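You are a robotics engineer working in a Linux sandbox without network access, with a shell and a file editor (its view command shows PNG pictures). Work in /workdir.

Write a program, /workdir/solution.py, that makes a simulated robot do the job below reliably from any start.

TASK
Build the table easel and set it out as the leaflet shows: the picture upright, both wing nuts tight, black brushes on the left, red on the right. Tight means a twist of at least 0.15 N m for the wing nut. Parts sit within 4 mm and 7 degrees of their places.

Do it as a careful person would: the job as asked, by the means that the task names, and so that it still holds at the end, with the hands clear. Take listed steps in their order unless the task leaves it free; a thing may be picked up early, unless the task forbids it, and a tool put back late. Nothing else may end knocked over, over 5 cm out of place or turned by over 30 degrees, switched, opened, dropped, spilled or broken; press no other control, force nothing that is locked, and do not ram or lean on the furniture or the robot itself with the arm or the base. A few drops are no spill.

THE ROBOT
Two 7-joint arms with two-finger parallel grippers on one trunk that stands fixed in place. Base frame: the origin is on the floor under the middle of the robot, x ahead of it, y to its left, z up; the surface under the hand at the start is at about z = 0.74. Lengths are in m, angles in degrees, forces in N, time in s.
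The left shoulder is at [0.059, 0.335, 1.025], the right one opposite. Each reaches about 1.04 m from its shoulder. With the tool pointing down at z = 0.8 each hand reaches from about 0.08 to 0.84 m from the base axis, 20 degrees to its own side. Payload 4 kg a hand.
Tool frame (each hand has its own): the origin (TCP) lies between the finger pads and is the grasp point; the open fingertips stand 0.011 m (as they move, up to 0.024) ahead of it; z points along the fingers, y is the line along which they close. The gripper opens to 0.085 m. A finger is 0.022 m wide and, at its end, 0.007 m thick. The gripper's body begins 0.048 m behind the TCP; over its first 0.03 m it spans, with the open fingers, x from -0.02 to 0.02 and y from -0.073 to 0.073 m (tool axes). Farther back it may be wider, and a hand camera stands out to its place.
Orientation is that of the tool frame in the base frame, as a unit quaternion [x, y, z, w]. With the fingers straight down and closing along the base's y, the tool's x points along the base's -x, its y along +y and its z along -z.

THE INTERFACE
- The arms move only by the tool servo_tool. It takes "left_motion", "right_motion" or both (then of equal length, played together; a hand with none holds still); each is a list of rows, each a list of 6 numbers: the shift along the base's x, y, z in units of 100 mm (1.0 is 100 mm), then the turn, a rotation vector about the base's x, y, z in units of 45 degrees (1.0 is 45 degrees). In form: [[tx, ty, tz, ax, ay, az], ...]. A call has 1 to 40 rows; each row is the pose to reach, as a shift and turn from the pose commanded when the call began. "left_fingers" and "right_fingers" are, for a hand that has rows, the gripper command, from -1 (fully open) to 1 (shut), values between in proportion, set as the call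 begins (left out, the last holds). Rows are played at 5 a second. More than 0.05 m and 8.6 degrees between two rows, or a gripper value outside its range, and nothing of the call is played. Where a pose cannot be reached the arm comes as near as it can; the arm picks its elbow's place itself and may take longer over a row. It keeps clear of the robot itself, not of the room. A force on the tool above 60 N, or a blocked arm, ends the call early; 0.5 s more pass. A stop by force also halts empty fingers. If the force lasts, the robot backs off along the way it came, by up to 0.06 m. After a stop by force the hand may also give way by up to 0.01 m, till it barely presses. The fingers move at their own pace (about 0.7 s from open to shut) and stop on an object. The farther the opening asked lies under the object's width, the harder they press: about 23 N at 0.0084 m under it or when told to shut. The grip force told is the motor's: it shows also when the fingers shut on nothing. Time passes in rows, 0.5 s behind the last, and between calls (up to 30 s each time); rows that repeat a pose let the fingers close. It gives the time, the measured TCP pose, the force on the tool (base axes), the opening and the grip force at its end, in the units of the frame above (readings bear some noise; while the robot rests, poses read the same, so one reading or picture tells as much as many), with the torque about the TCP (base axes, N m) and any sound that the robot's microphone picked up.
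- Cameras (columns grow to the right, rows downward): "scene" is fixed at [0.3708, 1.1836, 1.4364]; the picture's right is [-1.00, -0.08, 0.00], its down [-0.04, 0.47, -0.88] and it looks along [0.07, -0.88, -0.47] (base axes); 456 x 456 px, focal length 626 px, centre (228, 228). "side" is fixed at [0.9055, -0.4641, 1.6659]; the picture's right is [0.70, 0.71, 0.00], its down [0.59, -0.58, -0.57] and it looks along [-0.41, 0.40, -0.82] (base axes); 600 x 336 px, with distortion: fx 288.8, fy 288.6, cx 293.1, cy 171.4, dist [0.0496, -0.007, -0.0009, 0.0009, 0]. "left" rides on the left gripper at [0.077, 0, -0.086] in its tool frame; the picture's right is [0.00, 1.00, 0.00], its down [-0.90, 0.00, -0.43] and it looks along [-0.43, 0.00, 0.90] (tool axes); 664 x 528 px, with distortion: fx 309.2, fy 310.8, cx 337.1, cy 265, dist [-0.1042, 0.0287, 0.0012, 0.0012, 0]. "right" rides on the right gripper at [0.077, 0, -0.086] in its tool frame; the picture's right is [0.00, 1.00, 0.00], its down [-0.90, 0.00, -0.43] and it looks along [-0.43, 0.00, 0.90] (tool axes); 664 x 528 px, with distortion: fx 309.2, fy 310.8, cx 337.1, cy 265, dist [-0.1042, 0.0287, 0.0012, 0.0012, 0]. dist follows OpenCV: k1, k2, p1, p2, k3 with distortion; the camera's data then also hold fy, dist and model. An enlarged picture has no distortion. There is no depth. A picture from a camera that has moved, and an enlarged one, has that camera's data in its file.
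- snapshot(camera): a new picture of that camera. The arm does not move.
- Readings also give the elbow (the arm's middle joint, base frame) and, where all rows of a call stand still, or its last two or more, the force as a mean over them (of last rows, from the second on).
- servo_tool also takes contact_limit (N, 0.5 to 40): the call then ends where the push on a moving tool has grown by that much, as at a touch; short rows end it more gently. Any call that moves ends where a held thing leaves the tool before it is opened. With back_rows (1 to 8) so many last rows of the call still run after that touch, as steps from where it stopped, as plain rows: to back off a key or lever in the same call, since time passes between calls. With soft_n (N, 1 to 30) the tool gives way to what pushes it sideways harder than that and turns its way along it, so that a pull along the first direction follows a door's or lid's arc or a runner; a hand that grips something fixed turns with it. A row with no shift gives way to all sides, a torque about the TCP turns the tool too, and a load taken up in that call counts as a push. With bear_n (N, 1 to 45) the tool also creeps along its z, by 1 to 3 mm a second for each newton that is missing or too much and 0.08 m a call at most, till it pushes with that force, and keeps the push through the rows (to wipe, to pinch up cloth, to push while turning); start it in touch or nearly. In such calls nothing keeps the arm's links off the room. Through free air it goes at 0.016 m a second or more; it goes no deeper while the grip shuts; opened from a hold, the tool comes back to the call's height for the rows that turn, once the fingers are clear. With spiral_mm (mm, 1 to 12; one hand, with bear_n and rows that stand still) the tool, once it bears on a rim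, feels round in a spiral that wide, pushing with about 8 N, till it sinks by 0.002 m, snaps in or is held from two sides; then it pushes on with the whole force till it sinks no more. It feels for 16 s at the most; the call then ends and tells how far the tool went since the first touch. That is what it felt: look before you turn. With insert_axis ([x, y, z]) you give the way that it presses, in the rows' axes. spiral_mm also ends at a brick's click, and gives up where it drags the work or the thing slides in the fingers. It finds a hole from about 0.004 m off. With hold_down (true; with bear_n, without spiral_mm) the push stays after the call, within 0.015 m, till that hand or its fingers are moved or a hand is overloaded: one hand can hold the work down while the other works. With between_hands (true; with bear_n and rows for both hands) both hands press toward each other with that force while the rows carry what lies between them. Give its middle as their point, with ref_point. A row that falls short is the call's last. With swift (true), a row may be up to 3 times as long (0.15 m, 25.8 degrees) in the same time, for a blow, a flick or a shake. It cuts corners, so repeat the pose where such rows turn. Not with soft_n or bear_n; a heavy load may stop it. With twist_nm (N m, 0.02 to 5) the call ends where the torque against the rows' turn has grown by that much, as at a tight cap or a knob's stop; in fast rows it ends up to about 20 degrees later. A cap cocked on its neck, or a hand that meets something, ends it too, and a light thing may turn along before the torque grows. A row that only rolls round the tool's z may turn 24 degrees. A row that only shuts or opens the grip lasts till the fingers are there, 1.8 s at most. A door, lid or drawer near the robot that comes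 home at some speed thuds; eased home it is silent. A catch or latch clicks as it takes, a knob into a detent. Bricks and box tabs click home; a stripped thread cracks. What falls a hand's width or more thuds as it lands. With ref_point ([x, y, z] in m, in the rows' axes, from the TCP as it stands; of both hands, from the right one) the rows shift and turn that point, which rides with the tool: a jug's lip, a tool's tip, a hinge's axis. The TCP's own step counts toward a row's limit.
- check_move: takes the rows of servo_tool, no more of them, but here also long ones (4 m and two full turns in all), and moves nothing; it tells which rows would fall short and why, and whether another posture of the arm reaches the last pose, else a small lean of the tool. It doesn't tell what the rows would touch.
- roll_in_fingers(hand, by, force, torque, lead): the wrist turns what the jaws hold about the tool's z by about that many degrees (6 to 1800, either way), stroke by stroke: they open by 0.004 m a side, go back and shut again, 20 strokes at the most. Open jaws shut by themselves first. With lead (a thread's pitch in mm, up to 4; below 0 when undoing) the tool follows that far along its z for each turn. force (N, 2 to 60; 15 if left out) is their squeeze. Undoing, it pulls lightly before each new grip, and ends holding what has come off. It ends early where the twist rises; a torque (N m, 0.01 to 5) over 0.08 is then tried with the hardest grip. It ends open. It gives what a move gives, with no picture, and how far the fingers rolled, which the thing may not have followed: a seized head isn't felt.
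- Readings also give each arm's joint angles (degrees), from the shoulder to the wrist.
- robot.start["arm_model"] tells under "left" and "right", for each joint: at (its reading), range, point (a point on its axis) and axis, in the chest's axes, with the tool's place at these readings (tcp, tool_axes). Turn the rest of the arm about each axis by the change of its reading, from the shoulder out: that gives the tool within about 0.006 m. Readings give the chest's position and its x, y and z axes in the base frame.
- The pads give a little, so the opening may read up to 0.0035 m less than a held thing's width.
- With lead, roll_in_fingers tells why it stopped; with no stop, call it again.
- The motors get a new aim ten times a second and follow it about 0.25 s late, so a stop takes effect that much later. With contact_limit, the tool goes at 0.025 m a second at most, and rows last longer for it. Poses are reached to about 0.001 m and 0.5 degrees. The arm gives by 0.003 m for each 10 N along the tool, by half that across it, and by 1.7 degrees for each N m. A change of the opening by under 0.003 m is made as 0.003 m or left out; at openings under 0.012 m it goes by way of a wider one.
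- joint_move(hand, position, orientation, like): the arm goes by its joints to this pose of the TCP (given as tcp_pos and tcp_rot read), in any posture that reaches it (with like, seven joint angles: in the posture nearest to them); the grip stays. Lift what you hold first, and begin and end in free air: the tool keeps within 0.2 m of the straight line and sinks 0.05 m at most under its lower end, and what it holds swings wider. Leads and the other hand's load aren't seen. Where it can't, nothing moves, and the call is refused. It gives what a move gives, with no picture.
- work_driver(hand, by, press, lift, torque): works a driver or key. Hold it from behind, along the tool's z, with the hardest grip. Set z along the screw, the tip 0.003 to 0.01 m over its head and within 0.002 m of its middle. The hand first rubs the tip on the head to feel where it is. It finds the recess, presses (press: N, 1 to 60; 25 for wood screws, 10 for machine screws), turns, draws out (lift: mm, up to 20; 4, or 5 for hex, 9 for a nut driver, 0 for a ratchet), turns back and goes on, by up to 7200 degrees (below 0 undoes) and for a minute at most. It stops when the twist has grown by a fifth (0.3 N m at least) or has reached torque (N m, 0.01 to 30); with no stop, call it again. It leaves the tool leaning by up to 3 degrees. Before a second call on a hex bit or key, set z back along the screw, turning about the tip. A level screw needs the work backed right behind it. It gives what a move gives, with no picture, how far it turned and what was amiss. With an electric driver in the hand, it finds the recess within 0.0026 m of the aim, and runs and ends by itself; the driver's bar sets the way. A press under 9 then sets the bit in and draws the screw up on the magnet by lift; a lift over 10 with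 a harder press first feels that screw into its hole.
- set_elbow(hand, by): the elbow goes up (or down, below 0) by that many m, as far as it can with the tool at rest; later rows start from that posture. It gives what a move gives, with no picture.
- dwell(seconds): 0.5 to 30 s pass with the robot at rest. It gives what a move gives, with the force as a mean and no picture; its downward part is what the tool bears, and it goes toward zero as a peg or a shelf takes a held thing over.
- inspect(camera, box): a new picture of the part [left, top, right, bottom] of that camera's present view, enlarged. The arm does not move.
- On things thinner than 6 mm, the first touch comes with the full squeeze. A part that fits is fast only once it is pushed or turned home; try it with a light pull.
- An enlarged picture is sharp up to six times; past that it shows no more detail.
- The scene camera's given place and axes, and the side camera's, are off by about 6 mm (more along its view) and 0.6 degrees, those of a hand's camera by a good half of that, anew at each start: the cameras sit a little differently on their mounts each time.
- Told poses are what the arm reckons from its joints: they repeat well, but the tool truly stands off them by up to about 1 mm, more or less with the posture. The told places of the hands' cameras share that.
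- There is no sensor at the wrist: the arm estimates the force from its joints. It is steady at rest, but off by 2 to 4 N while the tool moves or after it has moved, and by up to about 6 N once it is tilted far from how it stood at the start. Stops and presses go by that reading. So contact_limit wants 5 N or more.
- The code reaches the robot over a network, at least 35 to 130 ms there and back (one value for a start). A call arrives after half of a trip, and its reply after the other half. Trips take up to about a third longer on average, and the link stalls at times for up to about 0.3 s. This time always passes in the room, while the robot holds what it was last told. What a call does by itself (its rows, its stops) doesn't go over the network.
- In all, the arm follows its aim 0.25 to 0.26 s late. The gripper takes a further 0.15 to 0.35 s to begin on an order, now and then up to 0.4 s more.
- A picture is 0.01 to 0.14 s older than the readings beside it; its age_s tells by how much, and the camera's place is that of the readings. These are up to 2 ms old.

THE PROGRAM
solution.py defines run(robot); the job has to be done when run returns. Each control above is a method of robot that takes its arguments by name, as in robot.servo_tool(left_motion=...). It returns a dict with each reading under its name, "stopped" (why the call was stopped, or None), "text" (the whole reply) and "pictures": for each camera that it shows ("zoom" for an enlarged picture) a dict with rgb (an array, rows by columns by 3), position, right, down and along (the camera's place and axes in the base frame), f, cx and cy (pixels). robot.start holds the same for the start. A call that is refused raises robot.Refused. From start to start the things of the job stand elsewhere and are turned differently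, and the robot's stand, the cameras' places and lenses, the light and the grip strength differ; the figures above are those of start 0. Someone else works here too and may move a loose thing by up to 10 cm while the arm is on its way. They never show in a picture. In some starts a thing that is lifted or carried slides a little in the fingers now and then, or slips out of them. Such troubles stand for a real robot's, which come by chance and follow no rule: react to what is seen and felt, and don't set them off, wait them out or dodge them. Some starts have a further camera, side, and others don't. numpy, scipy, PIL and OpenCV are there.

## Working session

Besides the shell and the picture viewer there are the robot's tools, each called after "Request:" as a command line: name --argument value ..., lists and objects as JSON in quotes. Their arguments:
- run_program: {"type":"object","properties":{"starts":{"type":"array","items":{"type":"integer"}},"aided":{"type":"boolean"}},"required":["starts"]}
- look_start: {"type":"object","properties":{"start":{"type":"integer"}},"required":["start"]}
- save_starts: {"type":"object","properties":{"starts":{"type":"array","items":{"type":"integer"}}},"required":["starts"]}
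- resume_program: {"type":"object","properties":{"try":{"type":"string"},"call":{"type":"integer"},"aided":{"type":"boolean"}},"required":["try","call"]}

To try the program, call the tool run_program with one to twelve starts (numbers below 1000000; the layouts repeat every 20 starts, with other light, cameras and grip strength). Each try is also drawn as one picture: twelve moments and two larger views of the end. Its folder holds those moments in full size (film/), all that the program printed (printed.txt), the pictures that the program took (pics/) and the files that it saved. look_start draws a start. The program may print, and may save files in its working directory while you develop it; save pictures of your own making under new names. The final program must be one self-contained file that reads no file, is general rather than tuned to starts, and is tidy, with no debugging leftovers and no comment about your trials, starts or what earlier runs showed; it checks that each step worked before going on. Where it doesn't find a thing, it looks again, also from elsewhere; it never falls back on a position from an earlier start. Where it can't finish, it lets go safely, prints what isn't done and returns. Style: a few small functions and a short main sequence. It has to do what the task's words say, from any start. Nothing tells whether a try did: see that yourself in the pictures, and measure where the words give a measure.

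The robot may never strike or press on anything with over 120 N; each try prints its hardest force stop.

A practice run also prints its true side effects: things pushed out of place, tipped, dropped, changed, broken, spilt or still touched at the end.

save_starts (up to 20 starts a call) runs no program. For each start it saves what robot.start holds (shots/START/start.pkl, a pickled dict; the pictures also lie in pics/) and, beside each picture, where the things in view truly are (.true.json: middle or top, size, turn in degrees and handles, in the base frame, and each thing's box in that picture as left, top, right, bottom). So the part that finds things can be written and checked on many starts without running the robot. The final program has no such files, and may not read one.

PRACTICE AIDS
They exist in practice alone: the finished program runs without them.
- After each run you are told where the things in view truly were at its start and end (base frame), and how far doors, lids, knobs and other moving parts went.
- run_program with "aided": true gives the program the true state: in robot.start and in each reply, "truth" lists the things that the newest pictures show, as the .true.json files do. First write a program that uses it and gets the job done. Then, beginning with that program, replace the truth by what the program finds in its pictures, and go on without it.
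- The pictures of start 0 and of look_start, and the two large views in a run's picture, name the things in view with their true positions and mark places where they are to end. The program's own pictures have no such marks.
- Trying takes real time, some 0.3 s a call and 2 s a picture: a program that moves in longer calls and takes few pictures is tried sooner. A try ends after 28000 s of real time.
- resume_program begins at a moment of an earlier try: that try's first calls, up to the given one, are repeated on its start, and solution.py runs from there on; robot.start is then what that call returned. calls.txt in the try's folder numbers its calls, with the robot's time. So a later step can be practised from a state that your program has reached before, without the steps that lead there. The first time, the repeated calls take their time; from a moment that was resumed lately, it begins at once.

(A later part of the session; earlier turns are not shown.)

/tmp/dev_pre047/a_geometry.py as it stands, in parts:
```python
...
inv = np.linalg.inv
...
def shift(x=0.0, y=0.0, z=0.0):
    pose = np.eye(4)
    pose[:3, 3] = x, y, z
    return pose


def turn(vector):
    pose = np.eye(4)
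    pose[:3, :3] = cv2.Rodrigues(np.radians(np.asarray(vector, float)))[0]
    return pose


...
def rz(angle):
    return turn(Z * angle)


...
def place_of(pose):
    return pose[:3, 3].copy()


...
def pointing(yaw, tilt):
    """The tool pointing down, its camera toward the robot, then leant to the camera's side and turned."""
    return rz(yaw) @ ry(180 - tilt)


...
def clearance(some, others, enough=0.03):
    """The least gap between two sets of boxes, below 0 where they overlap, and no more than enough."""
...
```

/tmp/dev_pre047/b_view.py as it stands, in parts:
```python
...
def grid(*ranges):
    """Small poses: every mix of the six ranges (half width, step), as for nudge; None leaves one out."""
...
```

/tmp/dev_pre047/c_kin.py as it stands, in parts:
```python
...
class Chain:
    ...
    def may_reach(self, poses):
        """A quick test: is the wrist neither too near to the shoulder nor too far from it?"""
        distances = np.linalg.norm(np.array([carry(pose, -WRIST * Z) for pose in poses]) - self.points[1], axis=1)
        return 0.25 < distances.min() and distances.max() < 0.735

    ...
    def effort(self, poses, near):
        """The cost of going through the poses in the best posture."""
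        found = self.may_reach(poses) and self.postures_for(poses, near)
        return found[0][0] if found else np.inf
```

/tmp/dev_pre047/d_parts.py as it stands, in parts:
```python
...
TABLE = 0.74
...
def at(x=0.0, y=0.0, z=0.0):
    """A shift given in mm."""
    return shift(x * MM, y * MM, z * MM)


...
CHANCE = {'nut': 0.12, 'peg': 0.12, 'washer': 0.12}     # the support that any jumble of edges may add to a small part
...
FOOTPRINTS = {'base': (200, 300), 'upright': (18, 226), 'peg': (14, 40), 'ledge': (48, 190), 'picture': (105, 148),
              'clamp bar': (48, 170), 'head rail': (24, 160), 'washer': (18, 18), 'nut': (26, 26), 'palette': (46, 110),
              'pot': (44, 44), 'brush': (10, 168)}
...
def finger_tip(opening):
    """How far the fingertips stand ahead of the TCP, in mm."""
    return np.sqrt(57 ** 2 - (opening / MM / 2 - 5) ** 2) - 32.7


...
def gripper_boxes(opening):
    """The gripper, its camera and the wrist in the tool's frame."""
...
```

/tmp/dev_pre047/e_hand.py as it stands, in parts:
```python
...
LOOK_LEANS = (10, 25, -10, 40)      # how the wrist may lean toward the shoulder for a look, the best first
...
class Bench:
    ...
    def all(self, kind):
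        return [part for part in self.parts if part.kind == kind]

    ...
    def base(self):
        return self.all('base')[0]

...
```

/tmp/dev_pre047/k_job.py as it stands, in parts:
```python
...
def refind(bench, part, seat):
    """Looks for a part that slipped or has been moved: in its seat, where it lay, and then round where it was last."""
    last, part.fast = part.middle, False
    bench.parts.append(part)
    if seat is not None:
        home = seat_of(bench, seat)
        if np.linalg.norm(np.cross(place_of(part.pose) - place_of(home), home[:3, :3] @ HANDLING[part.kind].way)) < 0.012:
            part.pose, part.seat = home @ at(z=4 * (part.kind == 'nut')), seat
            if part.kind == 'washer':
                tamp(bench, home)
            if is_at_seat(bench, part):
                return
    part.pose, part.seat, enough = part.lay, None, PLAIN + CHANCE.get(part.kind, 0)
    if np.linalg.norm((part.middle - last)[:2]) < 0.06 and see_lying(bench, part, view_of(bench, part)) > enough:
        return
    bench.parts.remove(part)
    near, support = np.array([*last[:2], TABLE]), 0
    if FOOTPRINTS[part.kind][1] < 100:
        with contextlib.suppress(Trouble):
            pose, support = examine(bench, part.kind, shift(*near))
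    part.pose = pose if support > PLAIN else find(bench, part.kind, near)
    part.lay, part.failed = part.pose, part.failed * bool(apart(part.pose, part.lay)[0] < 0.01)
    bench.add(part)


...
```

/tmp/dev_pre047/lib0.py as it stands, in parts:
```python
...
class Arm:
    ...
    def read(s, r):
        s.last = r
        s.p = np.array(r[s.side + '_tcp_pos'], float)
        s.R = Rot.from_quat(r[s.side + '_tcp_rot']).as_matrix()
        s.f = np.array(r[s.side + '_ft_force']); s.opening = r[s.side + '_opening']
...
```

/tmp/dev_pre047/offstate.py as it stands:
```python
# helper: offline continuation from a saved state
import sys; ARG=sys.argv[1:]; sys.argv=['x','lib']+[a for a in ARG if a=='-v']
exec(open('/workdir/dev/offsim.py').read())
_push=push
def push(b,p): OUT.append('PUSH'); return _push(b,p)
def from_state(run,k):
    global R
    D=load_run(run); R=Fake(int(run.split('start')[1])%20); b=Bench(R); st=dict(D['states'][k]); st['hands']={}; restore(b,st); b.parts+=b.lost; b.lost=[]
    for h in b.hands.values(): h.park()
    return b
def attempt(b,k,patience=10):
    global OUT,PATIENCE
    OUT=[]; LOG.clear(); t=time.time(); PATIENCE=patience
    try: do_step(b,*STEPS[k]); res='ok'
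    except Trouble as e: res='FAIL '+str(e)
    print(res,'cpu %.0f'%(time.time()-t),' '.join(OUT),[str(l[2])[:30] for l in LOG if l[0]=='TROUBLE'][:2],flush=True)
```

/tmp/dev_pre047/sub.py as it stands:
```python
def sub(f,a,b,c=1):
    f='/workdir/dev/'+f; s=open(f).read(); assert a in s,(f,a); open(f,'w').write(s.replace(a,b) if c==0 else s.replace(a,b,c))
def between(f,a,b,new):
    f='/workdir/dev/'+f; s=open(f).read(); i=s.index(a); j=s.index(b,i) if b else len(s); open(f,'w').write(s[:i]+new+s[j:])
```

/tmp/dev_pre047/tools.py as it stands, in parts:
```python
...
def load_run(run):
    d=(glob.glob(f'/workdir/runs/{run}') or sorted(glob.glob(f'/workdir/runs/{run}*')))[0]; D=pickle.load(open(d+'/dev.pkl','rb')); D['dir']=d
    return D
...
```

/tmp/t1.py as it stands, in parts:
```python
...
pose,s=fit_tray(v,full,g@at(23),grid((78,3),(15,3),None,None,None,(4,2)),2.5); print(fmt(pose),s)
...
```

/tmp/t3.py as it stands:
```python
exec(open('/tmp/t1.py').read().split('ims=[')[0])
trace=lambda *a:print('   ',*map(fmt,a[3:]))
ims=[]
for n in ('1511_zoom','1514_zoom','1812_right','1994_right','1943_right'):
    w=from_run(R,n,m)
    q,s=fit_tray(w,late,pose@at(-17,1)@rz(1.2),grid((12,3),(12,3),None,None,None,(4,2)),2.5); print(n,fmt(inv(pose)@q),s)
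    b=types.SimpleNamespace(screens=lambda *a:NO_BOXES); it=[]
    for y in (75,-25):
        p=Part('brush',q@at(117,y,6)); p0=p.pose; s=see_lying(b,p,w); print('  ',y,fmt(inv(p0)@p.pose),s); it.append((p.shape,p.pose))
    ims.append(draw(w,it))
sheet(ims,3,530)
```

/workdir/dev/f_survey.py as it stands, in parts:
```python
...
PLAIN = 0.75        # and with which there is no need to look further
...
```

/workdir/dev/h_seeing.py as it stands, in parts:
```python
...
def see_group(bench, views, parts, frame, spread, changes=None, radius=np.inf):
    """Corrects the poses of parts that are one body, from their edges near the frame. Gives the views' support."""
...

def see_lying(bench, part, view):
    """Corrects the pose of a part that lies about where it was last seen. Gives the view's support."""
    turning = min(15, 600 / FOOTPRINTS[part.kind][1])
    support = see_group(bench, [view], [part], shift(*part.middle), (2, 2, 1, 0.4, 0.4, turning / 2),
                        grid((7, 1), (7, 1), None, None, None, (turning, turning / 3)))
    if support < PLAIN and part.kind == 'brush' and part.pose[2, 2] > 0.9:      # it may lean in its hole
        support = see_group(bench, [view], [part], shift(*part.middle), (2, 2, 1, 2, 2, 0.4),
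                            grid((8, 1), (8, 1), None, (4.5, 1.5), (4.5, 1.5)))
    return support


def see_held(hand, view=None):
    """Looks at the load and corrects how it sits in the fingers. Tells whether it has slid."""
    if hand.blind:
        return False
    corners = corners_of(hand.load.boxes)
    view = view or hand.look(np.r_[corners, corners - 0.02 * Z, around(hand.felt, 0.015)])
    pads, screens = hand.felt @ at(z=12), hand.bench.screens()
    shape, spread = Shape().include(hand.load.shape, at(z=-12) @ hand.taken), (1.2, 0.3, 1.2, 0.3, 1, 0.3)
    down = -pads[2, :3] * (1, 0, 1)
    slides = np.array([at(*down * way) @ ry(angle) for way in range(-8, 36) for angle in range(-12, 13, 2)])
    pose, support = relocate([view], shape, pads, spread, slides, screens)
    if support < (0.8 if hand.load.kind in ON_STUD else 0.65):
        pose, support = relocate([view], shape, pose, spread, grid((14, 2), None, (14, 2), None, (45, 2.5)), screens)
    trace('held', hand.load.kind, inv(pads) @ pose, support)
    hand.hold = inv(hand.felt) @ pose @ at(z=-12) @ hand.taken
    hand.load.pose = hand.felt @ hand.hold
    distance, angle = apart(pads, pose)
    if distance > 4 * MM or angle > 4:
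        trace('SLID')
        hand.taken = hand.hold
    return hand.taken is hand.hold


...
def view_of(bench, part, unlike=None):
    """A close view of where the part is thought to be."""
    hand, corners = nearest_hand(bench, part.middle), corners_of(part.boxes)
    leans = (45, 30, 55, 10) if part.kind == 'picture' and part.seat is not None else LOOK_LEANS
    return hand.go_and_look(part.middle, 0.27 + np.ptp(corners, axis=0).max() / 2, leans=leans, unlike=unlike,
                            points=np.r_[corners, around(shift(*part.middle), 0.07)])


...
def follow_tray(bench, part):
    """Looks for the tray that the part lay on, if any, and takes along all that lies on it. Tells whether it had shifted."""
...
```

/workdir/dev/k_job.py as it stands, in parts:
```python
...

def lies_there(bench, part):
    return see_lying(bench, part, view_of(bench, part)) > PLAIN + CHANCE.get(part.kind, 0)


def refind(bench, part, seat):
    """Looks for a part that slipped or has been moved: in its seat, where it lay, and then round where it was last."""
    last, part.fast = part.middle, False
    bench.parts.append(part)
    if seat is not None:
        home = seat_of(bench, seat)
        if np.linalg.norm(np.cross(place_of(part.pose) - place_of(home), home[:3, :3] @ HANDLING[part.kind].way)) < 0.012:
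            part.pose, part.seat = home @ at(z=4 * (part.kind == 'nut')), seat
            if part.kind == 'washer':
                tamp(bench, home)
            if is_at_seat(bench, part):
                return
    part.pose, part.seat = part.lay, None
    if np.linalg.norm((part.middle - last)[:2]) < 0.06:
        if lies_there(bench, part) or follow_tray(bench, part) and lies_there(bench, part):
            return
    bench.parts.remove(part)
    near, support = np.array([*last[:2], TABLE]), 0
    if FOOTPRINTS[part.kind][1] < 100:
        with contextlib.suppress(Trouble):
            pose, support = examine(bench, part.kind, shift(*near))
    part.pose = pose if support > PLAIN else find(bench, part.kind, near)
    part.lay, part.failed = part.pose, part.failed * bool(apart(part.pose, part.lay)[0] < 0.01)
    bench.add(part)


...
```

View /tmp/a.png

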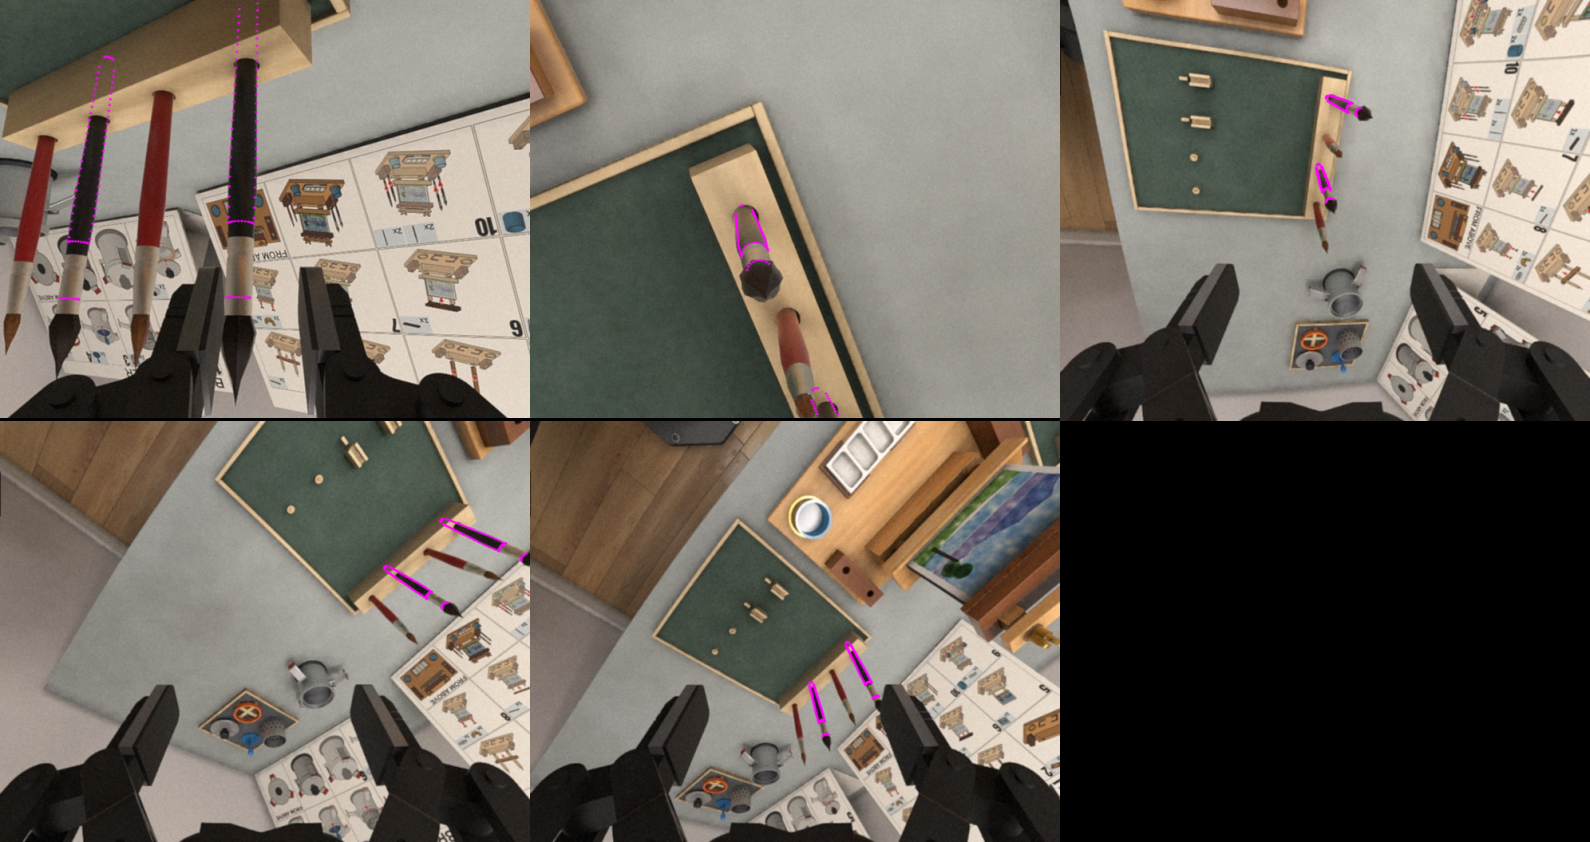

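```bash
cd /workdir; cat > /tmp/e3.py <<'EOF'
exec(open('/workdir/dev/sub.py').read())
between('h_seeing.py','def see_lying(','def see_held(','''def is_racked(part):
    """Tells whether the part is a brush that still stands in the tray."""
    return part.kind == 'brush' and part.seat is None and part.pose[2, 2] > 0.9


def see_lying(bench, part, view):
    """Corrects the pose of a part that lies about where it was last seen, or leans in its hole. Gives the view's support."""
    turning, before = min(15, 600 / FOOTPRINTS[part.kind][1]), part.pose
    support = see_group(bench, [view], [part], shift(*part.middle), (2, 2, 1, 0.4, 0.4, turning / 2),
                        grid((7, 1), (7, 1), None, None, None, (turning, turning / 3)))
    if support < PLAIN and is_racked(part):
        shifted, part.pose = part.pose, before
        leaning = see_group(bench, [view], [part], before @ at(z=15), (1.5, 1.5, 1, 2.5, 2.5, 0.4),
                            grid((3, 1), (3, 1), None, (4.5, 0.75), (4.5, 0.75)))
        support, part.pose = max((support, shifted), (leaning, part.pose), key=lambda fit: fit[0])
    return support


''')
sub('h_seeing.py',"if part.kind == 'picture' and part.seat is not None else LOOK_LEANS","if part.kind == 'picture' and part.seat is not None or is_racked(part) else LOOK_LEANS")
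sub('k_job.py','''def lies_there(bench, part):
    return see_lying(bench, part, view_of(bench, part)) > PLAIN + CHANCE.get(part.kind, 0)


''','')
sub('k_job.py','''    part.pose, part.seat = part.lay, None
''','''    part.pose, part.seat, enough = part.lay, None, PLAIN + CHANCE.get(part.kind, 0)
''')
sub('k_job.py','''        if lies_there(bench, part) or follow_tray(bench, part) and lies_there(bench, part):''','''        if see_lying(bench, part, view_of(bench, part)) > enough or follow_tray(bench, part):''')
EOF
python3 /tmp/e3.py; sed -i 's/screens=lambda \*a:NO_BOXES/screens=lambda *a:q@SHAPES["small tray"].boxes/' /tmp/t3.py; python3 /tmp/t3.py
```

```text
[0 0s]   rectangle <566.0 -294.0 740.0|0.0 0.0 0.0> 0.869
<592.0 -293.4 740.0|-0.0 0.0 0.1> 0.48064085447263016
1511_zoom <-20.3 4.7 -0.0|-0.0 -0.0 0.8> 0.40893470790378006
    inf <-0.3 -0.0 -0.4|0.4 -0.3 0.0> 0.7
    inf <0.4 0.5 -0.2|-0.2 -1.6 0.0> 0.717
   75 <0.8 0.4 -0.2|-0.2 -1.6 0.0> 0.7166666666666667
    inf <-0.8 0.7 -1.3|0.1 -0.3 0.0> 0.45
    inf <3.8 -2.8 0.2|-3.7 -4.6 0.0> 0.767
   -25 <5.0 -3.8 0.3|-3.7 -4.6 0.0> 0.7666666666666667
1514_zoom <-20.1 2.8 0.0|-0.0 -0.0 1.1> 0.6067961165048543
    inf <-2.2 1.1 -0.1|-0.0 -0.6 0.0> 0.754
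   75 <-1.3 1.1 -0.1|-0.0 -0.6 0.0> 0.7543859649122807
    inf <-0.3 -0.1 -0.0|-0.0 -0.0 0.0> 0.667
    inf <-0.0 0.0 0.0|0.0 -0.0 0.0> 0
   -25 <-0.3 -0.1 0.0|-0.0 -0.0 0.0> 0.6666666666666666
1812_right <-21.6 1.4 0.0|-0.0 0.0 1.1> 0.44026548672566373
    inf <0.0 0.1 -0.0|-0.0 -0.0 0.0> 0.436
    inf <2.4 0.7 -0.1|3.7 4.4 0.0> 0.828
   75 <1.2 1.7 -0.0|3.7 4.4 0.0> 0.8275862068965517
    inf <-0.6 0.7 -0.1|0.1 -0.2 0.0> 0.534
    inf <2.9 0.7 -0.0|0.1 -2.5 0.0> 0.932
   -25 <3.5 0.7 -0.0|0.1 -2.5 0.0> 0.9322033898305084
1994_right <-16.9 1.4 0.0|0.0 -0.0 1.7> 0.34048257372654156
    inf <-0.9 0.1 -0.2|0.0 0.0 0.0> 0.0877
    inf <2.3 -0.6 -0.1|2.3 5.5 0.1> 0.879
   75 <0.9 -0.0 -0.0|2.3 5.5 0.1> 0.8793103448275862
    inf <-0.6 0.4 -0.1|-0.2 -0.1 -0.0> 0.517
    inf <0.5 -2.9 0.1|-2.3 -0.8 -0.0> 0.774
   -25 <0.7 -3.5 0.1|-2.3 -0.8 -0.0> 0.7741935483870968
1943_right <-15.6 -1.0 -0.0|-0.0 0.0 1.1> 0.5279069767441861
    inf <2.4 -1.9 0.8|0.2 0.1 0.0> 0.484
    inf <3.2 0.2 0.0|3.6 5.1 0.0> 0.75
   75 <1.9 1.1 0.1|3.6 5.1 0.0> 0.75
    inf <-0.5 -0.3 -0.1|0.0 0.0 0.0> 0.667
    inf <-0.4 -0.3 -0.1|0.0 -0.1 0.0> 0.683
   -25 <-0.4 -0.3 -0.1|0.0 -0.1 0.0> 0.6833333333333333
```

```bash
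cd /workdir; sed -i 's/grid((3, 1), (3, 1), None, (4.5, 0.75), (4.5, 0.75)))/grid((3, 1), (3, 1), None, (6, 0.75), (6, 0.75)))/' dev/h_seeing.py; cat > /tmp/w2.py <<'EOF'
exec(open('/workdir/dev/offstate.py').read())
D=load_run('043_start142'); ks=[int(l[1:].split()[0]) for l in open(D['dir']+'/log.txt') if 'done washer' in l]
b=from_state('043_start142',ks[0]); w=[p for p in b.all('washer') if p.seat is None][0]
print(fmt(b.base.pose), fmt(b.all('small tray')[0].pose))
w.pose=w.lay=shift(*(place_of(b.base.pose)[:2]+(0.127,-0.103)),TABLE)
print(fmt(inv(b.base.pose)@w.pose))
h=b.hands['right']
named={('%s%d'%(p.kind[:4],i)):p.boxes for i,p in enumerate(b.parts) if p is not w}; named['clutter']=b.clutter
for tilt in (0,15,30,45):
  for bearing in range(0,360,30) if tilt else (0,):
    row=[]
    for yaw in range(0,360,45):
        ax=rz(bearing)[:3,1]
        T=shift(*w.middle)@turn(ax*tilt)@pointing(yaw,0)@at(0,0,-finger_tip(.028)-1)
        poses=[T@shift(z=-.06),T]
        bad=[k for k,B in named.items() if len(B) and min(clearance(P@gripper_boxes(.028),B) for P in poses)<.001]
        e=[hh.chain.effort(poses,hh.joints) if hh.chain.may_reach(poses) else np.inf for hh in b.hands.values()]
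        row.append(('%.1f'%min(e))+':'+','.join(bad))
    print(tilt,bearing,'dir',(turn(ax*tilt)[:3,:3]@-Z).round(1),*row)
EOF
python3 /tmp/w2.py; cat dev/c_kin.py
```

```text
<571.5 -95.5 740.0|0.0 0.8 2.9> <590.6 -391.0 740.0|0.0 -0.0 -0.1>
<121.7 -109.2 1.8|-0.0 -0.8 -2.9>
0 0 dir [ 0.  0. -1.] 5.5:upri3,ledg4,clam5,head6,pict21 5.6:base0,upri3,ledg4,clam5,head6,pict21 5.5:base0,upri3,ledg4,clam5,head6,pict21 5.4:base0,upri3,clam5,head6,pict21 5.3:upri3,clam5,head6,pict21 5.2:base0,upri3,ledg4,clam5,head6,pict21 5.2:base0,upri3,ledg4,clam5,head6,pict21 5.1:base0,upri3,ledg4,clam5,head6,pict21
15 0 dir [-0.3  0.  -1. ] inf:upri3,clam5,head6 inf:base0 inf:base0,ledg4 inf:base0 inf: inf:base0 inf:base0,ledg4 inf:base0,upri3,clam5,head6
15 30 dir [-0.2 -0.1 -1. ] inf:upri3,clam5,pict21 inf:base0,clam5 inf:base0,ledg4 inf:base0,clam5 inf: inf:base0,clam5 inf:base0,ledg4 inf:base0,upri3,clam5
15 60 dir [-0.1 -0.2 -1. ] 7.9:upri3,ledg4,clam5,head6,pict21 7.7:base0,upri3,ledg4,clam5,head6,pict21 7.6:base0,upri3,ledg4,clam5,head6 7.5:base0,upri3,clam5,head6 7.4:upri3,clam5,head6 7.3:base0,upri3,ledg4,clam5,head6 7.2:base0,upri3,ledg4,clam5,head6 7.1:base0,upri3,ledg4,clam5,head6,pict21
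15 90 dir [-0.  -0.3 -1. ] 6.6:upri3,ledg4,clam5,head6,pict21 7.2:base0,upri3,ledg4,clam5,head6,peg8,pict21 6.9:base0,upri3,ledg4,clam5,head6,pict21 6.8:base0,upri3,ledg4,clam5,head6,pict21 6.7:upri3,ledg4,clam5,head6,pict21 6.7:base0,upri3,ledg4,clam5,head6,peg8,pict21 6.6:base0,upri3,ledg4,clam5,head6,pict21 6.5:base0,upri3,ledg4,clam5,head6,pict21
15 120 dir [ 0.1 -0.2 -1. ] 10.6:upri3,ledg4,clam5,head6,pict21 11.4:base0,upri3,ledg4,clam5,head6,peg8,pict21 11.1:base0,upri3,ledg4,clam5,head6,pict21 11.0:base0,upri3,ledg4,clam5,head6,pict21 10.9:upri3,ledg4,clam5,head6,pict21 10.8:base0,upri3,ledg4,clam5,head6,peg8,pict21 10.7:base0,upri3,ledg4,clam5,head6,pict21 10.7:base0,upri3,ledg4,clam5,head6,pict21
15 150 dir [ 0.2 -0.1 -1. ] 8.8:base0,upri3,ledg4,clam5,head6,pict21 9.4:base0,upri3,ledg4,clam5,head6,peg8,pict21 9.3:base0,upri3,ledg4,clam5,head6,pict21 9.2:base0,upri3,ledg4,clam5,head6,pict21 9.1:base0,upri3,ledg4,clam5,head6,pict21 9.0:base0,upri3,ledg4,clam5,head6,peg8,pict21 8.9:base0,upri3,ledg4,clam5,head6,pict21 8.8:base0,upri3,ledg4,clam5,head6,peg8,pict21
15 180 dir [ 0.3 -0.  -1. ] 6.3:base0,upri3,ledg4,clam5,head6,pict21 6.6:base0,upri3,ledg4,clam5,head6,peg8,pict21 6.5:base0,upri3,ledg4,clam5,head6,pict21 6.5:base0,upri3,ledg4,clam5,head6,pict21 6.4:base0,upri3,ledg4,clam5,head6,pict21 6.3:base0,upri3,ledg4,clam5,head6,peg8,pict21 6.2:base0,upri3,ledg4,clam5,head6,pict21 6.1:base0,upri3,ledg4,clam5,head6,pict21
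15 210 dir [ 0.2  0.1 -1. ] 3.3:base0,upri3,ledg4 3.5:base0,upri3,ledg4,clam5,peg8,pict21 3.4:base0,upri3,clam5,pict21 3.3:base0,upri3,ledg4,clam5,pict21 3.2:base0,upri3,ledg4 3.1:base0,upri3,ledg4,clam5,peg8,pict21 3.1:base0,upri3,clam5,pict21 3.0:base0,upri3,ledg4,clam5,pict21
15 240 dir [ 0.1  0.2 -1. ] 2.3: 2.1:base0,upri3,ledg4 2.0:base0,brus13 2.0:base0,brus13 1.9: 1.8:base0,upri3,ledg4,clam5,head6 1.7:base0,upri3,clam5,head6,pict21 1.7:base0,upri3,ledg4,clam5,pict21
15 270 dir [ 0.   0.3 -1. ] 3.0: 2.5:base0,ledg4 2.4:base0,brus13 2.3:base0,brus13 2.2: 2.1:base0,ledg4 2.0:base0,upri3,clam5,head6 2.0:base0,upri3,clam5,head6,pict21
15 300 dir [-0.1  0.2 -1. ] 4.1: 3.0:base0,ledg4,brus13 2.9:base0,brus13 2.9:base0 2.8: 2.7:base0,ledg4 2.6:base0,clam5 2.5:base0,upri3,clam5,head6,pict21
15 330 dir [-0.2  0.1 -1. ] inf:clam5 inf:base0 inf:base0,brus13 inf:base0 inf: inf:base0 inf:base0 inf:base0,upri3,clam5,head6,pict21
30 0 dir [-0.5  0.  -0.9] inf: inf: inf: inf: inf: inf: inf: inf:
30 30 dir [-0.4 -0.2 -0.9] inf:upri3 inf: inf:base0 inf: inf: inf: inf:base0 inf:
30 60 dir [-0.3 -0.4 -0.9] inf:upri3,clam5,head6,pict21 inf:base0,upri3,clam5,head6 inf:base0,ledg4 inf:base0 inf: inf:base0 inf:base0,ledg4 inf:base0,ledg4,clam5,head6
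30 90 dir [-0.  -0.5 -0.9] inf:upri2,upri3,ledg4,clam5,head6,wash10,pict21 inf:base0,upri2,upri3,ledg4,clam5,head6,wash10,pict21 inf:base0,upri2,upri3,ledg4,clam5,head6,peg8,wash10,pict21 inf:base0,upri2,upri3,ledg4,clam5,head6,wash10,pict21 inf:upri2,upri3,ledg4,clam5,head6,wash10,pict21 inf:base0,upri2,upri3,ledg4,clam5,head6,wash10,pict21 inf:base0,upri2,upri3,ledg4,clam5,head6,peg8,wash10,pict21 inf:base0,upri2,upri3,ledg4,clam5,head6,wash10,pict21
30 120 dir [ 0.2 -0.4 -0.9] inf:base0,upri2,upri3,ledg4,clam5,head6,peg8,wash10,pict21 inf:base0,upri2,upri3,ledg4,clam5,head6,peg8,pict21 inf:base0,upri2,upri3,ledg4,clam5,head6,peg8,wash10,pict21 inf:base0,upri2,upri3,ledg4,clam5,head6,pict21 inf:base0,upri2,upri3,ledg4,clam5,head6,peg8,wash10,pict21 inf:base0,upri2,upri3,ledg4,clam5,head6,peg8,pict21 inf:base0,upri2,upri3,ledg4,clam5,head6,peg8,wash10,pict21 inf:base0,upri2,upri3,ledg4,clam5,head6,pict21
30 150 dir [ 0.4 -0.2 -0.9] 1.5:base0,upri3,ledg4,clam5,peg8,pict21 1.6:base0,upri3,ledg4,clam5,head6,peg8,pict21 2.1:base0,upri3,ledg4,clam5,peg8,pict21 2.0:base0,upri3,ledg4,clam5,head6,peg8,pict21 1.9:base0,upri3,ledg4,clam5,head6,peg8,pict21 1.8:base0,upri3,ledg4,clam5,head6,peg8,pict21 1.7:base0,upri3,ledg4,clam5,peg8,pict21 1.6:base0,upri3,ledg4,clam5,head6,peg8,pict21
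30 180 dir [ 0.5 -0.  -0.9] 1.7:base0,upri3,ledg4,clam5,peg8,pict21 1.7:base0,upri3,ledg4,clam5,peg8,pict21 2.2:base0,upri3,ledg4,clam5,peg8,pict21 2.1:base0,upri3,ledg4,clam5,peg8,pict21 2.1:base0,upri3,ledg4,clam5,peg8,pict21 1.9:base0,upri3,ledg4,clam5,peg8,pict21 1.9:base0,upri3,ledg4,clam5,pict21 1.8:base0,upri3,ledg4,clam5,peg8,pict21
30 210 dir [ 0.4  0.3 -0.9] 2.0:base0,upri3,ledg4 1.9:base0,upri3,ledg4 1.8:base0,ledg4 1.8:base0,ledg4,brus13 1.7:base0,upri3,ledg4 1.6:base0,upri3,ledg4,clam5,pict21 1.7:base0,upri3,ledg4,clam5,pict21 2.1:base0,ledg4,pict21
30 240 dir [ 0.3  0.4 -0.9] 2.2:base0 2.1:base0,ledg4,brus13 2.0:base0 1.9:base0,brus13,brus14 1.8:base0,brus13 1.7:base0,ledg4,brus13 1.7:base0,upri3,pict21 2.0:base0,ledg4
30 270 dir [ 0.   0.5 -0.9] 2.8:smal7,brus13 2.7:base0,brus13,brus14 2.6:base0,brus13,brus14 2.5:base0,brus13,brus14 2.4:smal7,brus13 2.3:base0,brus13,brus14 2.2:base0,brus13 2.4:base0,brus13,brus14
30 300 dir [-0.3  0.4 -0.9] inf:brus13 inf:base0,brus13 inf:base0,brus13 inf:base0,brus13 inf:brus13 inf:base0,brus13 inf:base0,brus13 inf:base0,brus13
30 330 dir [-0.4  0.3 -0.9] inf: inf:brus13 inf:base0 inf:base0 inf: inf: inf:base0 inf:base0
45 0 dir [-0.7  0.  -0.7] inf:clutter inf:clutter inf:clutter inf:clutter inf:clutter inf:clutter inf:clutter inf:clutter
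45 30 dir [-0.6 -0.4 -0.7] inf: inf: inf: inf: inf: inf: inf: inf:
45 60 dir [-0.4 -0.6 -0.7] inf:ledg4 inf:base0 inf:base0 inf: inf: inf:base0 inf:base0 inf:ledg4
45 90 dir [-0.  -0.7 -0.7] inf:base0,upri2,ledg4,clam5,head6,wash10,pict21 inf:base0,upri2,upri3,ledg4,clam5,head6,pict21 inf:base0,upri2,upri3,ledg4,clam5,head6,peg8,wash10,pict21 inf:base0,upri2,upri3,ledg4,clam5,head6,pict21 inf:upri2,ledg4,clam5,head6,wash10 inf:base0,upri2,upri3,ledg4,clam5,head6,pict21 inf:base0,upri2,upri3,ledg4,clam5,head6,peg8,wash10,pict21 inf:base0,upri2,upri3,ledg4,clam5,head6,peg9,pict21
45 120 dir [ 0.4 -0.6 -0.7] inf:base0,upri2,upri3,ledg4,clam5,peg8,pict21 inf:base0,upri2,upri3,ledg4,clam5,head6,peg8,pict21 inf:base0,upri2,upri3,ledg4,clam5,peg8,pict21 inf:base0,upri2,upri3,ledg4,clam5,head6,peg8,pict21 inf:base0,upri2,upri3,ledg4,clam5,head6,peg8,pict21 inf:base0,upri2,upri3,ledg4,clam5,head6,peg8,pict21 inf:base0,upri2,upri3,ledg4,clam5,peg8,peg9,pict21 inf:base0,upri2,upri3,ledg4,clam5,head6,peg8,peg9,pict21
45 150 dir [ 0.6 -0.4 -0.7] 1.9:base0,upri3,ledg4,peg8,pict21 1.7:base0,upri3,ledg4,peg8,pict21 2.7:base0,upri3,ledg4,peg8,pict21 2.3:base0,upri3,ledg4,clam5,peg8,pict21 2.2:base0,upri3,ledg4,clam5,peg8,pict21 2.1:base0,upri3,ledg4,peg8,pict21 2.0:base0,upri3,ledg4,peg8,pict21 1.9:base0,upri3,ledg4,peg8,pict21
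45 180 dir [ 0.7 -0.  -0.7] 2.0:base0,upri3,ledg4,peg8,pict21 1.9:base0,upri3,ledg4,peg8,pict21 1.8:base0,upri3,ledg4,peg8,pict21 1.8:base0,upri3,ledg4,peg8,pict21 2.5:base0,upri3,ledg4,clam5,peg8,pict21 2.3:base0,upri3,ledg4,peg8,pict21 2.2:base0,upri3,ledg4,peg8,pict21 2.1:base0,upri3,ledg4,peg8,pict21
45 210 dir [ 0.6  0.4 -0.7] 2.2:base0,ledg4 2.1:base0,smal7 2.0:base0,ledg4 1.9:base0 1.8:base0,ledg4 1.9:base0 2.4:base0,upri3,ledg4,pict21 2.2:base0
45 240 dir [ 0.4  0.6 -0.7] 2.3:base0,smal7 2.2:base0,smal7,pale12,brus13 2.1:base0,smal7 2.0:base0,smal7,brus13,brus14 2.0:base0,smal7,brus13,brus14 1.9:base0,smal7,brus13 2.3:base0 2.4:base0,smal7
45 270 dir [ 0.   0.7 -0.7] 11.9:base0,smal7,brus13,brus14,brus15 11.8:base0,smal7,brus13,brus14,brus15 11.7:base0,smal7,brus13,brus14,brus15 11.6:base0,smal7,brus13,brus14,brus15 11.5:base0,smal7,brus13,brus14,brus15 11.5:base0,smal7,brus13,brus14,brus15 11.4:base0,smal7,brus13,brus14,brus15 12.1:base0,smal7,brus13,brus14,brus15
45 300 dir [-0.4  0.6 -0.7] inf:smal7,brus13,brus14 inf:brus13,brus14 inf:base0,smal7,brus13,brus14 inf:base0,smal7,brus13 inf:smal7,brus13 inf:brus13 inf:base0,brus13 inf:base0,smal7,brus13
45 330 dir [-0.6  0.4 -0.7] inf: inf:brus13,clutter inf: inf:clutter inf:clutter inf:clutter inf: inf:clutter
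# ----------------------------------------------------------------------------------------------
# The arm's joints
# ----------------------------------------------------------------------------------------------
WRIST = 0.3095      # how far the wrist lies behind the TCP
JOINT_STIFFNESS = np.array([900, 600, 600, 600, 500, 500, 500])     # N m a radian
BEARABLE = 12.0     # the most strain that a way is planned with
EASY_RANGE = np.array([(-125, -60, -135, 2, -175, -10, -175), (125, 126, 135, 145, 175, 117, 175)])


class Chain:
    """Kinematics of one arm, worked for many postures at once."""

    def __init__(self, start, side):
        model = start['arm_model'][side]
        chest = shift(*start['chest position'])
        chest[:3, :3] = np.array(start['chest axes']).T
        self.at = np.array(model['at'])
        self.low, self.high = np.array(model['range']).T
        self.low, self.high = np.maximum(self.low, EASY_RANGE[0]), np.minimum(self.high, EASY_RANGE[1])
        self.points = carry(chest, model['point'])
        self.axes = unit(np.array(model['axis']) @ chest[:3, :3].T)
        self.twists = np.zeros((7, 4, 4))
        self.twists[:, :3, :3] = np.cross(np.eye(3), self.axes[:, None])
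        self.twists[:, :3, 3] = np.cross(self.points, self.axes)
        self.tool = chest @ shift(*model['tcp'])
        self.tool[:3, :3] = Rotation.from_matrix(chest[:3, :3] @ np.array(model['tool_axes']).T).as_matrix()
        self.column = self.points[1] - np.outer((0, 0.08, 0.16), Z)
        self.avoid = self.column * (1, -1, 1)       # points along the other arm
        self.tops = np.zeros((0, 3))                # the tops of tall things
        spread = np.random.default_rng(0).uniform(-1, 1, (48, 7))
        self.seeds = (0, 30, 0, 80, 0, 60, 0) + spread * (70, 20, 90, 25, 130, 25, 170)

    def forward(self, postures):
        """The tool's poses, and the joints' places and axes."""
        angles = np.radians(np.atleast_2d(postures) - self.at).T[:, :, None, None]
        twists = self.twists[:, None]
        steps = np.eye(4) + np.sin(angles) * twists + (1 - np.cos(angles)) * (twists @ twists)
        poses = np.stack(list(itertools.accumulate(steps, np.matmul)), 1)
        places, axes = ((poses[..., :3, :3] @ values[..., None])[..., 0] for values in (self.points, self.axes))
        return poses[:, -1] @ self.tool, places + poses[..., :3, 3], axes

    def solve(self, goal, postures, rounds=14):
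        """Each posture moved as little as need be to bring the tool to the goal, and whether that worked."""
        postures = np.array(postures, float)
        for _ in range(rounds):
            poses, places, axes = self.forward(postures)
            twist = Rotation.from_matrix(goal[:3, :3] @ poses[:, :3, :3].transpose(0, 2, 1)).as_rotvec()
            error = np.c_[goal[:3, 3] - poses[:, :3, 3], 0.3 * twist]
            if np.abs(error).max() < 0.1 * MM:
                break
            jacobian = np.concatenate([np.cross(axes, poses[:, None, :3, 3] - places), 0.3 * axes], 2)
            square = jacobian.transpose(0, 2, 1) @ jacobian + 1e-4 * np.eye(6)
            step = np.degrees(jacobian @ np.linalg.solve(square, error[..., None]))[..., 0]
            postures += step / np.maximum(1, np.abs(step).max(axis=1, keepdims=True) / 35)
        return postures, np.linalg.norm(error, axis=1) < 1 * MM

    def give(self, posture, force):
        """How far a force on the tool pushes it aside, as the joints yield."""
        pose, places, axes = (values[0] for values in self.forward(posture))
        levers = np.cross(axes, place_of(pose) - places)
        return (levers @ force / JOINT_STIFFNESS) @ levers

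    def limbs(self, postures):
        """Points along the arm from the shoulder to the gripper; the sixth is the elbow."""
        places = self.forward(postures)[1][:, [1, 3, 5, 6]]
        steps = [np.linspace(places[:, k], places[:, k + 1], count, endpoint=False) for k, count in enumerate((5, 4, 2))]
        return np.concatenate(steps + [places[None, :, 3]]).transpose(1, 0, 2)

    def strain(self, postures):
        """A cost for postures: joints near their ends, an elbow low or swung inward, the other arm or things near."""
        room = np.minimum(postures - self.low, self.high - postures)
        limbs = self.limbs(postures)
        inward = (self.points[0, 1] - limbs[:, 5, 1]) * np.sign(self.points[0, 1])
        gap, over = (np.linalg.norm(some[:, :, None] - others, axis=3).min(axis=(1, 2), initial=1)
                     for some, others in ((limbs, self.avoid), (limbs[:, 5:10], self.tops)))
        excess = np.c_[2 - room / 12, (6 - room) / 1.2, (1.3 - limbs[:, 5, 2]) / 0.14, (inward - 0.1) / 0.12,
                       (0.19 - gap) / 0.04, (0.135 - gap) / 0.003, (0.12 - over) / 0.014, (13 - np.abs(postures[:, 1])) / 6]
        return (np.maximum(0, excess) ** 2).sum(axis=1)

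    def track(self, postures, poses, limit=BEARABLE):
        """Where postures end up as the tool is servoed through the poses, and the most strain on the way."""
        postures = np.array(postures, float, ndmin=2)
        worst = np.zeros(len(postures))
        for pose in poses:
            going = np.isfinite(worst)
            if going.any():
                postures[going], reached = self.solve(pose, postures[going])
                strain = np.maximum(worst[going], self.strain(postures[going]))
                worst[going] = np.where(reached & (strain < limit), strain, np.inf)
        return postures, worst

    def may_reach(self, poses):
        """A quick test: is the wrist neither too near to the shoulder nor too far from it?"""
        distances = np.linalg.norm(np.array([carry(pose, -WRIST * Z) for pose in poses]) - self.points[1], axis=1)
        return 0.25 < distances.min() and distances.max() < 0.735

    def postures_for(self, poses, near):
        """Unlike postures at the first pose from which the tool can go through the others, each with its cost."""
        first = wrap(self.solve(poses[0], np.vstack([near, self.seeds]), rounds=22)[0])
        costs = self.track(first, path_through(poses, 0.1, 20))[1] + np.abs(first - near) @ (3, 3, 2, 2, 1, 1, 1) / 500
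        found = []
        while np.isfinite(costs.min()) and len(found) < 3:
            found.append((costs.min(), first[costs.argmin()]))
            costs[np.abs(first - found[-1][1]).max(axis=1) < 50] = np.inf
        return found

    def effort(self, poses, near):
        """The cost of going through the poses in the best posture."""
        found = self.may_reach(poses) and self.postures_for(poses, near)
        return found[0][0] if found else np.inf
```

```bash
cd /workdir; grep -n "def pointing" -A5 dev/a_geometry.py; grep -l "dragged" runs/*/log.txt runs/*/printed.txt 2>/dev/null | head; grep -h "dragged" runs/*/log.txt | head -8 | cut -c1-200; cat dev/droptest.py
```

```text
95:def pointing(yaw, tilt):
96-    """The tool pointing down, its camera toward the robot, then leant to the camera's side and turned."""
97-    return rz(yaw) @ ry(180 - tilt)
98-
99-
100-def carry(pose, points):
runs/037_start117/log.txt
runs/038_start125/log.txt
runs/038_start133/log.txt
runs/043_start144/log.txt
runs/043_start149/log.txt
[986 1734s] dragged [ 410.2  -155.68  767.  ] [ 410.77 -155.6   782.47] [ 4.1 -1.   0.1]
[1078 1833s] dragged [ 436.79 -311.59  788.42] [ 435.38 -312.09  789.03] [2.  0.4 3.6]
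[763 1565s] dragged [ 315.68 -376.92  771.61] [ 317.29 -378.55  783.79] [-3.   1.4  6.4]
[944 1736s] dragged [ 305.41 -412.31  772.2 ] [ 305.77 -411.98  781.7 ] [ 0.  -0.6  1.7]
[844 1494s] dragged [ 477.47 -296.02  777.78] [ 476.69 -296.03  781.69] [ 2.  -0.9  4. ]
# droptest.py seed0 count [-v] [kind]: a part lies somewhere after a fall; can the step still be done?
import sys; ARG=sys.argv[1:]; sys.argv=['x','lib']+[a for a in ARG if a=='-v']
exec(open('/workdir/dev/offsim.py').read())
_push=push
def push(b,p): OUT.append('PUSH'); return _push(b,p)
ONLY=[a for a in ARG[2:] if a!='-v']
def case(seed):
    global R
    rng=np.random.default_rng(seed); n=int(rng.integers(20)); k=int(rng.integers(len(STEPS)))
    while ONLY and STEPS[k][0] not in ONLY: k=int(rng.integers(len(STEPS)))
    R=Fake(n); b=Bench(R); b.parts,b.clutter=world(n)
    for kind,colour,seat in STEPS[:k]:
        p=[p for p in b.all(kind) if p.seat is None and p.colour==colour][0]; p.pose=seat_of(b,seat); p.seat=seat; p.fast=True
    kind,colour,seat=STEPS[k]; p=[p for p in b.all(kind) if p.seat is None and p.colour==colour][0]; b.parts.remove(p)
    where=rng.choice([0,0,0,.5,1]); c=p.middle*(1-where)+place_of(b.base.pose@seat)*where; L=FOOTPRINTS[kind][1]
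    for t in range(400):
        q=c+rng.normal(0,.03+t*.0002,3); r=int(rng.integers(len(RESTS[kind]))); f=shift(q[0],q[1],TABLE)@rz(rng.uniform(0,360) if L<100 or kind in('upright','brush') else yaw_of(p.pose)+rng.normal(0,20))
        f=bedded(b,f,L) if L>100 else moved(f,(b.floor(q[None])[0]-TABLE)*Z); P=f@RESTS[kind][r]
        if clearance(moved(P,.002*Z)@p.shape.boxes,b.screens())>0: break
    p.pose=p.lay=P; b.add(p); b.clutter=NO_BOXES
    for o in [o for o in b.all(kind) if o is not p and o.seat is None and o.colour==colour]: o.colour='other'
    return b,n,k,p,r,where
if __name__=='x' and ARG and ARG[0]!='lib':
  for seed in range(int(ARG[0]),int(ARG[0])+int(ARG[1])):
    b,n,k,p,r,where=case(seed); OUT=[]; LOG.clear(); t=time.time(); P=p.pose
    for h in b.hands.values(): h.park()
    PATIENCE=10
    try: do_step(b,*STEPS[k]); res='ok'
    except Trouble as e: res='FAIL '+str(e)
    except Exception as e: res='EXC '+repr(e)
    print(seed,'L%d'%n,STEPS[k][0],'rest',r,'w',where,fmt(P),res,'cpu %.0f'%(time.time()-t),' '.join(OUT),[str(l[2])[:30] for l in LOG if l[0]=='TROUBLE'][:2],flush=True)
```

```bash
cd /workdir; for r in 037_start117 038_start125 038_start133 043_start144 043_start149; do echo == $r; grep -n -B3 -A4 "dragged" runs/$r/log.txt | grep -v creep | cut -c1-190 | head -9; done
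```

```text
== 037_start117
784-[978 1686s] plan nut 14.4 26 right <-18.6 4.8 6.3|29.8 86.5 29.1> <494.2 -337.3 753.1|-110.4 29.6 110.4>
785-[978 1686s] plan push 6.95 right None <453.5 -211.1 786.5|-180.0 0.0 0.0> <417.5 -150.4 753.4|105.5 35.5 -105.5>
787:[986 1734s] dragged [ 410.2  -155.68  767.  ] [ 410.77 -155.6   782.47] [ 4.1 -1.   0.1]
788-[988 1738s] TROUBLE nut the nut is not where it was
789-[988 1738s] === checkpoint trouble
790-[991 1741s]   group nut 1 inf <-0.8 -0.2 0.1|0.0 0.0 1.9> 0.0336
791-[996 1747s] recognise nut <437.6 -171.4 744.5|-59.1 -39.4 154.9> [0.21 0.44] [0.09 0.06] -5.55
== 038_start125
693-[1069 1796s] plan palette inf 0
694-[1069 1796s] plan push 7.4 right None <505.4 -312.0 793.0|61.7 148.9 -10.9> <434.0 -310.7 745.6|0.9 -1.0 -179.9>
696:[1078 1833s] dragged [ 436.79 -311.59  788.42] [ 435.38 -312.09  789.03] [2.  0.4 3.6]
697-[1080 1836s] TROUBLE palette the palette is not where it was
698-[1080 1836s] === checkpoint trouble
699-[1083 1840s]   group palette 1 inf <3.9 -1.1 -0.1|-0.1 0.1 -0.5> 0.978
700-[1083 1840s] plan palette 0.732 1 right <0.0 0.0 24.4|-127.3 127.3 0.0> <0.0 0.0 0.0|0.0 0.0 180.0>
== 038_start133
867-[758 1520s] plan nut 12.3 101 right <-19.2 -11.5 9.1|40.1 102.7 102.4> <271.2 -183.3 747.0|-46.7 80.9 46.7>
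868-[758 1520s] plan push 10.4 right None <264.7 -332.4 787.8|-54.3 -131.0 -19.7> <312.9 -382.0 753.2|-78.7 53.8 59.2>
870:[763 1565s] dragged [ 315.68 -376.92  771.61] [ 317.29 -378.55  783.79] [-3.   1.4  6.4]
871-[765 1568s] TROUBLE nut the nut is not where it was
872-[765 1568s] === checkpoint trouble
873-[768 1571s]   group nut 1 inf <1.7 -0.6 0.1|0.0 0.0 -2.6> 0.0656
874-[778 1588s] recognise nut <329.0 -370.1 745.8|-1.5 -18.3 141.7> [0.21 0.2 ] [0. 0.] -5.29
== 043_start144
801-[939 1693s] plan nut 19.7 101 right <-19.7 0.9 8.7|75.3 51.4 49.6> <362.5 -87.7 747.0|77.2 55.1 -55.1>
802-[939 1693s] plan push 8.96 right None <325.4 -434.7 785.7|-157.2 65.1 27.7> <307.7 -405.0 748.7|83.0 50.5 -52.4>
804:[944 1736s] dragged [ 305.41 -412.31  772.2 ] [ 305.77 -411.98  781.7 ] [ 0.  -0.6  1.7]
805-[946 1738s] TROUBLE nut the nut is not where it was
806-[946 1738s] === checkpoint trouble
807-[949 1742s]   group nut 1 inf <2.0 -1.5 -0.2|0.0 0.0 -0.7> 0.0435
808-[959 1760s] recognise nut <321.8 -429.4 743.6|3.9 24.8 -73.3> [0.5  0.42] [0.26 0.19] -4.09
== 043_start149
655-[839 1452s] plan nut 12 55 right <-23.5 2.7 9.2|-75.0 60.0 -59.4> <472.4 -205.8 753.0|69.3 69.3 -69.3>
656-[839 1452s] plan push 7.64 right None <457.2 -318.9 785.7|68.9 166.3 -0.0> <482.2 -289.6 751.6|98.6 28.6 -86.4>
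658:[844 1494s] dragged [ 477.47 -296.02  777.78] [ 476.69 -296.03  781.69] [ 2.  -0.9  4. ]
659-[846 1497s] TROUBLE nut the nut is not where it was
660-[846 1497s] === checkpoint trouble
661-[849 1501s]   group nut 1 inf <-3.2 -1.3 -0.2|0.0 -0.0 6.3> 0.0843
662-[859 1518s] recognise nut <469.9 -309.4 744.3|-1.5 -0.9 49.7> [0.97 0.93] [0.16 0.12] -1.87
```

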